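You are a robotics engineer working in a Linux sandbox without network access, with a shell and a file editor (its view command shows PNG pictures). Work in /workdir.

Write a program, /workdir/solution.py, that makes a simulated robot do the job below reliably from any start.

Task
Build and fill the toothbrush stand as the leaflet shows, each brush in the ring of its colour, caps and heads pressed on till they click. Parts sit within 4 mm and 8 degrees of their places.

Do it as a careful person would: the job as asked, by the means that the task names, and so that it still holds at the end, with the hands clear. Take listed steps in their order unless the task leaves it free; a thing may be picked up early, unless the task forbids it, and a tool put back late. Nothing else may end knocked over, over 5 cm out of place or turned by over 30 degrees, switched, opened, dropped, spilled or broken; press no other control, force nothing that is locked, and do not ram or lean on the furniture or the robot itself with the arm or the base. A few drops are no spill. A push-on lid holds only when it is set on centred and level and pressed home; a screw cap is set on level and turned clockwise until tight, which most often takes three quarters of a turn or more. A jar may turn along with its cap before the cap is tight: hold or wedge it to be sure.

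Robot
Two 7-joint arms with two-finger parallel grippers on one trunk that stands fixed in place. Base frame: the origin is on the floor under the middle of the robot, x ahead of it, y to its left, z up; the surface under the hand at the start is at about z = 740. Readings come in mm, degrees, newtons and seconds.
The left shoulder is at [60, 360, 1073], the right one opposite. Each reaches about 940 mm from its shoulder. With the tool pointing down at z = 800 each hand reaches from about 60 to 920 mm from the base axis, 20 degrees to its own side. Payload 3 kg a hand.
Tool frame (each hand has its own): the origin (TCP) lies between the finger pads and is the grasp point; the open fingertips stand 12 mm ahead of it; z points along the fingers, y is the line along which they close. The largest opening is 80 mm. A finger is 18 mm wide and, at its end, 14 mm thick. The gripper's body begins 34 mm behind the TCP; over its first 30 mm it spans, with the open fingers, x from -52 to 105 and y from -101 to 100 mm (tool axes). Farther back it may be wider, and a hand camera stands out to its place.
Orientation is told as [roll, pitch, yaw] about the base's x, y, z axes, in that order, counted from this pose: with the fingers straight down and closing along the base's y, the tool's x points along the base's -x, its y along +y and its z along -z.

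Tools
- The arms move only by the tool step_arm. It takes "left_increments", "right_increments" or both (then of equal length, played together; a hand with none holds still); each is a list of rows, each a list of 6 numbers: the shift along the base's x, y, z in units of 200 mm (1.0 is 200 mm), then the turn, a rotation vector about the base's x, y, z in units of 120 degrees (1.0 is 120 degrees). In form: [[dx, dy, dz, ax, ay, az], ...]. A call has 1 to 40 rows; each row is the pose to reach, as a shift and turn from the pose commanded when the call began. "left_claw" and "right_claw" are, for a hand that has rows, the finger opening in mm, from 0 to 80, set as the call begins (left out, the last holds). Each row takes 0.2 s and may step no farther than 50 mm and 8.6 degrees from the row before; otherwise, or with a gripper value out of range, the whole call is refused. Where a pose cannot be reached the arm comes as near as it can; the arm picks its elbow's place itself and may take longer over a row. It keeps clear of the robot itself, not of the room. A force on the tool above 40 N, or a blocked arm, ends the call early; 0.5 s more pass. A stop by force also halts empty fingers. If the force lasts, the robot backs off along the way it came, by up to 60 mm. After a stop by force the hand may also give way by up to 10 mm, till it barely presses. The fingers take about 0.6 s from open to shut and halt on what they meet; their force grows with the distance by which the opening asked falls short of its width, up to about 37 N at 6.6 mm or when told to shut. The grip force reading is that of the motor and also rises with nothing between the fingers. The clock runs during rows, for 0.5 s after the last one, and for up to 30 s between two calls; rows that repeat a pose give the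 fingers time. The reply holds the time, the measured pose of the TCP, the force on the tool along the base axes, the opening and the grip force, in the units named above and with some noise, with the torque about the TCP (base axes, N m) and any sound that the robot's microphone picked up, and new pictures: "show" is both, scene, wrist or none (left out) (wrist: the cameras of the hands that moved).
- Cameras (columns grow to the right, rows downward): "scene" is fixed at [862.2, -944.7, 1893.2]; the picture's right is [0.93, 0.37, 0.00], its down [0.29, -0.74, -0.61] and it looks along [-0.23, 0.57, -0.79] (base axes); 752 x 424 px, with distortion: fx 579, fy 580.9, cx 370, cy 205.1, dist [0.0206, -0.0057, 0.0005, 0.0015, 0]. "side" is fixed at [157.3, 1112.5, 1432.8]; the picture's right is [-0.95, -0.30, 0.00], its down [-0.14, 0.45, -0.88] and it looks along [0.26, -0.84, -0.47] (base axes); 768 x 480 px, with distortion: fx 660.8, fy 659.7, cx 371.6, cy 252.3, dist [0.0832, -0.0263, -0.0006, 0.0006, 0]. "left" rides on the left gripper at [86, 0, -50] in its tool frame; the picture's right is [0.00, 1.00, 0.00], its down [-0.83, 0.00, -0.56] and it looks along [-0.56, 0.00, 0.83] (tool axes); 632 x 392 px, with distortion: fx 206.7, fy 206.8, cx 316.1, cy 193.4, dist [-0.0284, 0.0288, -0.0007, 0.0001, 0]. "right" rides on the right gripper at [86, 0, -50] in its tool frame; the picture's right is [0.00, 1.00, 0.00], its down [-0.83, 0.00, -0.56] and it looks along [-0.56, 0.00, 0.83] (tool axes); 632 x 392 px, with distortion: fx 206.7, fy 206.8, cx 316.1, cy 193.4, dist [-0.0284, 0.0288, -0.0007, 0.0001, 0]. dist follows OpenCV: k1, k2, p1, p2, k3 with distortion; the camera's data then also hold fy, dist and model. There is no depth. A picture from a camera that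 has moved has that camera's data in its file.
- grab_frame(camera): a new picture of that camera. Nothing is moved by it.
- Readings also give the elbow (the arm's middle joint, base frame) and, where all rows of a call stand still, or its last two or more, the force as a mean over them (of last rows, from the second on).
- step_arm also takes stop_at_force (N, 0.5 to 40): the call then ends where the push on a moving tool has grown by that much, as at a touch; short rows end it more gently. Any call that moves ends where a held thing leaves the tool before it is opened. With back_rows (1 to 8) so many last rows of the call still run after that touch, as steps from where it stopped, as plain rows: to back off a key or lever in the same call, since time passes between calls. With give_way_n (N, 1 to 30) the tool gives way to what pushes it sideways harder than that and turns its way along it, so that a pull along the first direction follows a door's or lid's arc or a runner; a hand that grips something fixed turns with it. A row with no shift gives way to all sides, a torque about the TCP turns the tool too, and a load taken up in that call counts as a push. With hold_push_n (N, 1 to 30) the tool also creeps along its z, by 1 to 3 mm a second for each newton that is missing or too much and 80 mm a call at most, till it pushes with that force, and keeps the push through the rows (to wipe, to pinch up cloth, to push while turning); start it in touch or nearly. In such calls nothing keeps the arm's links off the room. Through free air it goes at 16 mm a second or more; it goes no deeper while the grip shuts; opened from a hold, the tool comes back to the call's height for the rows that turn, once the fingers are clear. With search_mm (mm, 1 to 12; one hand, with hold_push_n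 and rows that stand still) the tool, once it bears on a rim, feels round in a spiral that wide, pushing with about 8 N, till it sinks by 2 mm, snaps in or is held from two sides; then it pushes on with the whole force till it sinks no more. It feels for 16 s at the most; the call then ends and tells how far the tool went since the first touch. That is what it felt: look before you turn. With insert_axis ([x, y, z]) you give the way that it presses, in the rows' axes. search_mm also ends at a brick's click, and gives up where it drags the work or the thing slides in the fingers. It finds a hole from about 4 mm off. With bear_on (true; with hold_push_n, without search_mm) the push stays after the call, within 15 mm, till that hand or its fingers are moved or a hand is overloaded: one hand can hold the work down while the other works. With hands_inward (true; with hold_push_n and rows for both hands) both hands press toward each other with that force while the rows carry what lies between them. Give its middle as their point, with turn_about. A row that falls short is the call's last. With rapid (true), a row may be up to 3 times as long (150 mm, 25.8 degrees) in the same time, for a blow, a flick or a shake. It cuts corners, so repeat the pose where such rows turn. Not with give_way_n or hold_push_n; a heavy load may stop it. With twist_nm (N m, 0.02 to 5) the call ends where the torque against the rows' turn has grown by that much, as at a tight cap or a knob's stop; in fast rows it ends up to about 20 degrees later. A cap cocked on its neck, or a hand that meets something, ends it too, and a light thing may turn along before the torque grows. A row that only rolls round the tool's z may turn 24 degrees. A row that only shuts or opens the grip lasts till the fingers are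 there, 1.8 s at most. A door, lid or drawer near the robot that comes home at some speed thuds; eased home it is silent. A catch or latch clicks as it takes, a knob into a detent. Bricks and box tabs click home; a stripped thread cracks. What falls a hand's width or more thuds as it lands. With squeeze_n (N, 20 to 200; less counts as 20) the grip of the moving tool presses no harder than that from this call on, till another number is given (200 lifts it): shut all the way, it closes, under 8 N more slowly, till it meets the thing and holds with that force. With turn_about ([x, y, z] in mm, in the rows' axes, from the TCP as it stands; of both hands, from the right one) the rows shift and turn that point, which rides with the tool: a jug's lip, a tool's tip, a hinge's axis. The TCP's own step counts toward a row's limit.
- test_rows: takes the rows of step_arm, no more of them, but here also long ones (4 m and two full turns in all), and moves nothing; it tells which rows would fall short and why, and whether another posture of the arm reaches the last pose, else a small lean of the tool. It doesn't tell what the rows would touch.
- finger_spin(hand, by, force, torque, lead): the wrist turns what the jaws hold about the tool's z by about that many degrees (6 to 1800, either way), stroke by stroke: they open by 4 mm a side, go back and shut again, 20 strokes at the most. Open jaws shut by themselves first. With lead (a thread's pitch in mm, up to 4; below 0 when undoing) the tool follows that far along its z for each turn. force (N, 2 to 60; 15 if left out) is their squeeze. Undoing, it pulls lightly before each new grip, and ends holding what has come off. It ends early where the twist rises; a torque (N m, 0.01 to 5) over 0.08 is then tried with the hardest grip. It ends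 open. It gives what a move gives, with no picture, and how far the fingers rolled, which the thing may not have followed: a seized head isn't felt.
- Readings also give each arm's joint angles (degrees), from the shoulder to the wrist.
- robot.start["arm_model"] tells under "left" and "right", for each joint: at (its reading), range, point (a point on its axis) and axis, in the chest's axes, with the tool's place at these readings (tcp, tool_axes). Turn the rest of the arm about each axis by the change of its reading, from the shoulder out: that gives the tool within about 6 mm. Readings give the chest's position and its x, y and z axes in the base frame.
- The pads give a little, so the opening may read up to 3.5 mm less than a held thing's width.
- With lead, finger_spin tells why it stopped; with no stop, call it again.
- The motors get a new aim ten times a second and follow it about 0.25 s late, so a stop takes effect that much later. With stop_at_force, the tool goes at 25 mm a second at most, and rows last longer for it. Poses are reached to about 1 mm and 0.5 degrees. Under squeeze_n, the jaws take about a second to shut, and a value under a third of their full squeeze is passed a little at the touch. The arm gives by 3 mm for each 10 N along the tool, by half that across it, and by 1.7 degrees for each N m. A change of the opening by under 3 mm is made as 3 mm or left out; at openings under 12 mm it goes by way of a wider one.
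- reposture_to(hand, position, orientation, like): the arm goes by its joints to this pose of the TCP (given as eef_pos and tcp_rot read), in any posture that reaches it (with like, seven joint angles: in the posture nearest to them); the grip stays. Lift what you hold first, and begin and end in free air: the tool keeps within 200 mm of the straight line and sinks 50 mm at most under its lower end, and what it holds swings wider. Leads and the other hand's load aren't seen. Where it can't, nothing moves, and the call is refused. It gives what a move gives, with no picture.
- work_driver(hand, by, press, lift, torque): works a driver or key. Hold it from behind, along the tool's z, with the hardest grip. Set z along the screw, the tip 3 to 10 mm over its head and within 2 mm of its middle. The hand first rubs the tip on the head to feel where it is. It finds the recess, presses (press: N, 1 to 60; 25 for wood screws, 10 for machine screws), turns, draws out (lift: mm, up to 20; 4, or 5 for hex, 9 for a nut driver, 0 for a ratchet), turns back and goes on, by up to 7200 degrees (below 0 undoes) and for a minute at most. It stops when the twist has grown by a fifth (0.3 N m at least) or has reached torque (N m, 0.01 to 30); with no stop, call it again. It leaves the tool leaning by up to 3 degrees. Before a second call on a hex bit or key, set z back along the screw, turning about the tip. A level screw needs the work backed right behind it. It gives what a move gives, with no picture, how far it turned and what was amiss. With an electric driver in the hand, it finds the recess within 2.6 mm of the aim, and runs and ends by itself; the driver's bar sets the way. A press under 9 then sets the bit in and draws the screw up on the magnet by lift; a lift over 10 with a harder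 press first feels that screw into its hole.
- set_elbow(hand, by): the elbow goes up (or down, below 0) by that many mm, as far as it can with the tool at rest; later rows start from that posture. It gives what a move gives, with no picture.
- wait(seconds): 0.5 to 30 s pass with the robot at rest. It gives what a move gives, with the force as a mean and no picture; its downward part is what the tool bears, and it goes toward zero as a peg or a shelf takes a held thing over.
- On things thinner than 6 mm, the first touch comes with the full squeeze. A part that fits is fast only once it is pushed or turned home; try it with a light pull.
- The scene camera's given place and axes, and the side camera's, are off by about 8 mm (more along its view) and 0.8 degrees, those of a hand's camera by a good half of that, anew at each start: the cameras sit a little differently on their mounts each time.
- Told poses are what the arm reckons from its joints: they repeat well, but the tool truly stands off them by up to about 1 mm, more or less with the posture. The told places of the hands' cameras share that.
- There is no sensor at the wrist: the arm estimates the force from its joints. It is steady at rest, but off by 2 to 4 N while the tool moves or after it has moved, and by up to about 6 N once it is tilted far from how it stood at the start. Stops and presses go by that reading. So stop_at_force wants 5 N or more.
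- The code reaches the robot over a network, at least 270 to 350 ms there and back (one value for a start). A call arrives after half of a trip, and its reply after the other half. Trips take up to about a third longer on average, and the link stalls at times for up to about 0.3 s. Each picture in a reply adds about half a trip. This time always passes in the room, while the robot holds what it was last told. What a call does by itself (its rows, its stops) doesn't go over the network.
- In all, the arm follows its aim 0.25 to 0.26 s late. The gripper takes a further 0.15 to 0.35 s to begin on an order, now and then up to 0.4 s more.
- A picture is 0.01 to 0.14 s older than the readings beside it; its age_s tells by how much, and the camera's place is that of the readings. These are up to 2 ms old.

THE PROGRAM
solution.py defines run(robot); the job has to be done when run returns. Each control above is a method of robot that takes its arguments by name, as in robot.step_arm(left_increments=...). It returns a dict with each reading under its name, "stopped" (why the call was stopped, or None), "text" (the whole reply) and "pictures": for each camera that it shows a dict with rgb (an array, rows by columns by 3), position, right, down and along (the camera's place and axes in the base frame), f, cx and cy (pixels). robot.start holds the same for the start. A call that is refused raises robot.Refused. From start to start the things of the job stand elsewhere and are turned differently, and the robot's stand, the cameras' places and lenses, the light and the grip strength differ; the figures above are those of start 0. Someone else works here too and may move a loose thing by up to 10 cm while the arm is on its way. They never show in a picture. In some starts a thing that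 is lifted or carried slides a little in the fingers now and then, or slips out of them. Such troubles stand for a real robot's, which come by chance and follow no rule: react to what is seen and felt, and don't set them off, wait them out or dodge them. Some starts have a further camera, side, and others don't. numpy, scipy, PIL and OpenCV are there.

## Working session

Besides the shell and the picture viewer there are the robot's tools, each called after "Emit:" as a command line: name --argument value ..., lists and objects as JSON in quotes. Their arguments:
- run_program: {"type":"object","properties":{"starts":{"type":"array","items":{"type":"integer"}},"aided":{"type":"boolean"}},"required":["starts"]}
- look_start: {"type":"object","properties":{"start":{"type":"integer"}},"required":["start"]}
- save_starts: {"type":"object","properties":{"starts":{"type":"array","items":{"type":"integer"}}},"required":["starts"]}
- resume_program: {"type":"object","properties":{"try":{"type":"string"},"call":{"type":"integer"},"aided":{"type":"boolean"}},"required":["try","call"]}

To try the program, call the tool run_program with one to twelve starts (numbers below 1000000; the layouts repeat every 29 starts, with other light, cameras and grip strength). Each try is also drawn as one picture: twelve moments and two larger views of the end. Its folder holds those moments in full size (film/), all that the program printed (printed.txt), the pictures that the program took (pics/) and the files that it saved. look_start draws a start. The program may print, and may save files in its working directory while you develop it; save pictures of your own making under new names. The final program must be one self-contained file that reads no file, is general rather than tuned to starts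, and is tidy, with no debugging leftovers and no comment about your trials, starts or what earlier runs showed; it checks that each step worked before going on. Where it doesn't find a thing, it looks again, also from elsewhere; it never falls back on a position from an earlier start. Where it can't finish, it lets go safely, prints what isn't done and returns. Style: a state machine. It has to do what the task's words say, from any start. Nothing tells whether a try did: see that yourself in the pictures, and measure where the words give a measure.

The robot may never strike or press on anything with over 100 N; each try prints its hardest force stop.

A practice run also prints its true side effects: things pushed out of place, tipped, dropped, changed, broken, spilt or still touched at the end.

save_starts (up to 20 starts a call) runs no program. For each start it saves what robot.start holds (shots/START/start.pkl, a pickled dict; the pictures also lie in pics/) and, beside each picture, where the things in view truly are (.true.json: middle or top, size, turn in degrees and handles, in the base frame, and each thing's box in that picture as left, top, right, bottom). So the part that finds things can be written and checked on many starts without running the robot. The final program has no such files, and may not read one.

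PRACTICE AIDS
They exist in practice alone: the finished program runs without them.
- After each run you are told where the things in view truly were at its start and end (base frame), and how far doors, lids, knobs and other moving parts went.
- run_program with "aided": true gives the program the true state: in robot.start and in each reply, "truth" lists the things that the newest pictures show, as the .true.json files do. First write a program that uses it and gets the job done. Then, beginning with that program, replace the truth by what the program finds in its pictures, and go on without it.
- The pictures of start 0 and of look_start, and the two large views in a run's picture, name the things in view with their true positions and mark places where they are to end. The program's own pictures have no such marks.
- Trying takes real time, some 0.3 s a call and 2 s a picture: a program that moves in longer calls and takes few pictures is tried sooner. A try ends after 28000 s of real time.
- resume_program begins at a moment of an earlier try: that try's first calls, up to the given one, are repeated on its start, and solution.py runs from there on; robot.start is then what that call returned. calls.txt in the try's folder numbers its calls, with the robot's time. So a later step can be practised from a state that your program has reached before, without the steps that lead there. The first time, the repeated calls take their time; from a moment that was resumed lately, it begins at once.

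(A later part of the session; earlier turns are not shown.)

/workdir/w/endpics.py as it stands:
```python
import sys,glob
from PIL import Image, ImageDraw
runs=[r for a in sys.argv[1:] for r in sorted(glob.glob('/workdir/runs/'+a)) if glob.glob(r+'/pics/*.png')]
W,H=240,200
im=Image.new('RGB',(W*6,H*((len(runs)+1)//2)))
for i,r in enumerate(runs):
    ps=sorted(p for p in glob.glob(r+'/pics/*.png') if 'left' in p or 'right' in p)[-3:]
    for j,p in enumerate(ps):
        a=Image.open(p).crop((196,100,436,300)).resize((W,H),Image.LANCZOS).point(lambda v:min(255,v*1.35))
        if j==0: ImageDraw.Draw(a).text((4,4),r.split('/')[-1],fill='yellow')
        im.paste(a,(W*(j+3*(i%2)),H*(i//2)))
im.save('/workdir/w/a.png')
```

```bash
cd /workdir/w && python3 endpics.py '048_*'; for r in ../runs/048_*; do echo $r slips $(grep -c "wait" $r/calls.txt); done; md5sum ../solution.py ../runs/04[78]_*/solution.py | cut -c1-32 | sort | uniq -c
python3 - <<'E'
import numpy as np
# base, board, cup, board, cup, shelf, 4 handles, dispenser, timer, 2 caps, pink head, green head : x y yaw
D={
544:"418 -14 -90;459 -135 -89;382 82 0;458 109 -89;383 -110 0;458 -13 -90;458 65 -90;457 13 -90;458 -40 -90;458 -92 -91;382 13 0;383 -42 0;458 109 0;459 -135 0;457 65 -89;456 13 -89",
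545:"551 21 -70;546 149 -69;483 98 0;631 -79 -70;551 -82 0;589 35 -69;561 108 -68;579 59 -70;598 10 -69;615 -38 -69;506 35 0;527 -19 0;546 149 0;631 -79 0;560 108 -70;578 58 -69",
546:"630 -47 2;507 -10 2;727 -80 0;751 -3 -178;535 -86 0;629 -7 1;551 -9 5;604 -7 2;655 -6 3;707 -4 3;603 -83 0;660 -81 0;507 -10 0;751 -3 0;551 -10 2;604 -8 3",
547:"612 -35 168;723 -99 168;713 -19 0;484 -49 -12;525 19 0;603 -73 168;680 -89 168;630 -79 168;578 -68 168;527 -59 164;646 -5 0;591 7 0;723 -99 0;484 -49 0;680 -88 168;630 -78 169",
550:"683 -32 -83;708 94 -83;660 -132 0;739 -148 -83;636 59 0;724 -27 -83;714 51 -80;720 -2 -83;727 -53 -84;734 -105 -84;644 -8 0;652 -64 0;708 94 0;739 -148 0;713 51 -82;719 -2 -83",
564:"675 -23 178;552 -59 178;580 15 0;796 -67 178;772 10 0;674 -63 178;752 -66 178;700 -64 179;648 -62 178;596 -61 178;704 11 0;648 13 0;552 -59 0;796 -67 0;752 -65 179;701 -62 178",
567:"487 18 -4;611 50 -3;388 -11 0;368 66 176;581 -24 0;490 58 -4;412 63 -3;463 59 -1;515 56 -4;567 53 -4;456 -15 0;513 -19 0;611 50 0;368 66 0;411 62 -4;463 58 -2",
572:"638 72 -95;666 -53 -96;611 171 0;690 190 -95;593 -20 0;679 68 -95;685 145 -95;681 94 -96;676 43 -95;671 -9 -96;605 104 0;600 47 0;666 -53 0;690 190 0;684 145 -95;680 94 -95",
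558:"777 -93 -75;848 -200 -74;717 -10 0;783 36 -74;768 -195 0;816 -82 -75;795 -7 -75;809 -57 -75;823 -108 -77;837 -157 -76;735 -76 0;749 -130 0;848 -200 0;783 36 0;794 -7 -74;808 -58 -75",
570:"709 -100 -110;705 -228 -110;643 -178 0;788 2 -110;708 3 0;747 -113 -110;773 -40 -114;756 -89 -110;738 -138 -110;720 -186 -110;685 -62 0;666 -115 0;705 -228 0;788 2 0;772 -39 -110;755 -89 -110",
571:"724 8 80;707 135 -100;776 96 0;663 -105 -100;742 -93 0;684 15 79;670 -61 85;680 -10 80;689 41 80;698 92 81;754 -26 0;764 29 0;663 -105 0;707 135 0;671 -61 79;681 -10 81",
548:"517 24 -94;566 143 -94;489 123 0;549 -100 -94;475 -70 0;558 21 -94;563 98 -94;559 47 -92;555 -5 -94;552 -57 -94;483 55 0;479 -2 0;549 -100 0;566 143 0;562 98 -94;557 47 -93",
549:"598 -37 -67;683 -133 -67;603 -139 0;587 92 -67;528 38 0;636 -21 -67;604 51 -67;625 4 -65;646 -45 -67;666 -93 -67;555 -26 0;576 -77 0;587 92 0;683 -133 0;603 51 -66;624 3 -66",
551:"531 -144 178;409 -180 -2;629 -111 0;652 -187 178;436 -104 0;530 -183 178;608 -186 178;556 -184 176;504 -182 178;452 -181 178;560 -108 0;505 -107 0;409 -180 0;652 -187 0;608 -184 179;556 -183 178",
552:"608 -175 180;486 -214 0;513 -139 0;730 -215 180;705 -139 0;609 -215 180;686 -215 180;635 -216 177;582 -214 -180;530 -214 175;636 -138 0;581 -139 0;730 -215 0;486 -214 0;686 -213 -180;635 -215 179",
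553:"446 -136 -103;458 -264 -103;433 -35 0;513 -26 -103;390 -222 0;486 -145 -103;503 -69 -102;491 -119 -102;479 -169 -103;468 -221 -103;418 -100 0;406 -154 0;513 -26 0;458 -264 0;502 -69 -102;490 -119 -102"}
B=[(-122,40),(122,40)];C=[(-96,-36),(96,-36)]
W=[(B,180),(C,0),(B,180),(C,0),([(0,40)],360)]+[([(x,40)],360) for x in(-78,-26,26,78)]+[([(-28,-36)],0),([(28,-36)],0),(B,0),(B,0),([(-78,40)],360),([(-26,40)],360)]
for s,t in D.items():
    a=np.array([r.split() for r in t.split(';')],float); y=np.radians(a[0,2]); R=np.array([[np.cos(y),-np.sin(y)],[np.sin(y),np.cos(y)]])
    L=(a[1:,:2]-a[0,:2])@R
    print(s,'worst mm %.1f'%max(np.linalg.norm(l-np.array(w),axis=1).min() for l,(w,_) in zip(L,W)),'worst deg',max(abs((q-a[0,2]+p/2)%p-p/2) for q,(_,p) in zip(a[1:,2],W) if p))
E
```

```text
../runs/048_start548 slips 0
../runs/048_start549 slips 0
../runs/048_start551 slips 3
../runs/048_start552 slips 1
../runs/048_start553 slips 0
../runs/048_start558 slips 3
../runs/048_start570 slips 1
../runs/048_start571 slips 0
     17 690cf0bc95b4a899fbc22446684257d0
544 worst mm 2.2 worst deg 1.0
545 worst mm 2.0 worst deg 2.0
546 worst mm 1.7 worst deg 3.0
547 worst mm 2.3 worst deg 4.0
550 worst mm 1.8 worst deg 3.0
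564 worst mm 2.4 worst deg 1.0
567 worst mm 1.9 worst deg 3.0
572 worst mm 1.5 worst deg 1.0
558 worst mm 1.5 worst deg 2.0
570 worst mm 1.9 worst deg 4.0
571 worst mm 1.4 worst deg 5.0
548 worst mm 1.7 worst deg 2.0
549 worst mm 1.5 worst deg 2.0
551 worst mm 2.7 worst deg 2.0
552 worst mm 2.0 worst deg 5.0
553 worst mm 1.8 worst deg 1.0
```

View /workdir/w/a.png

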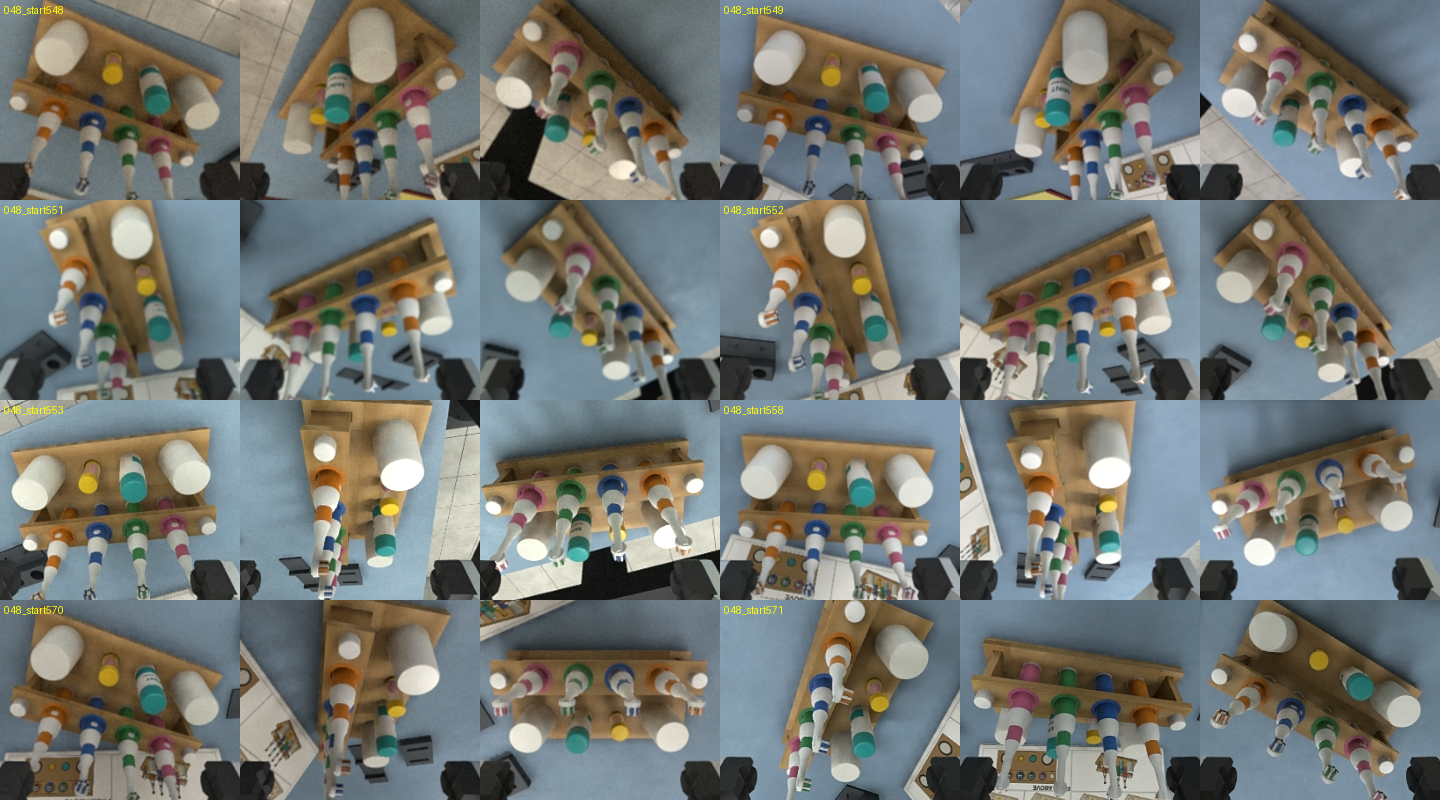

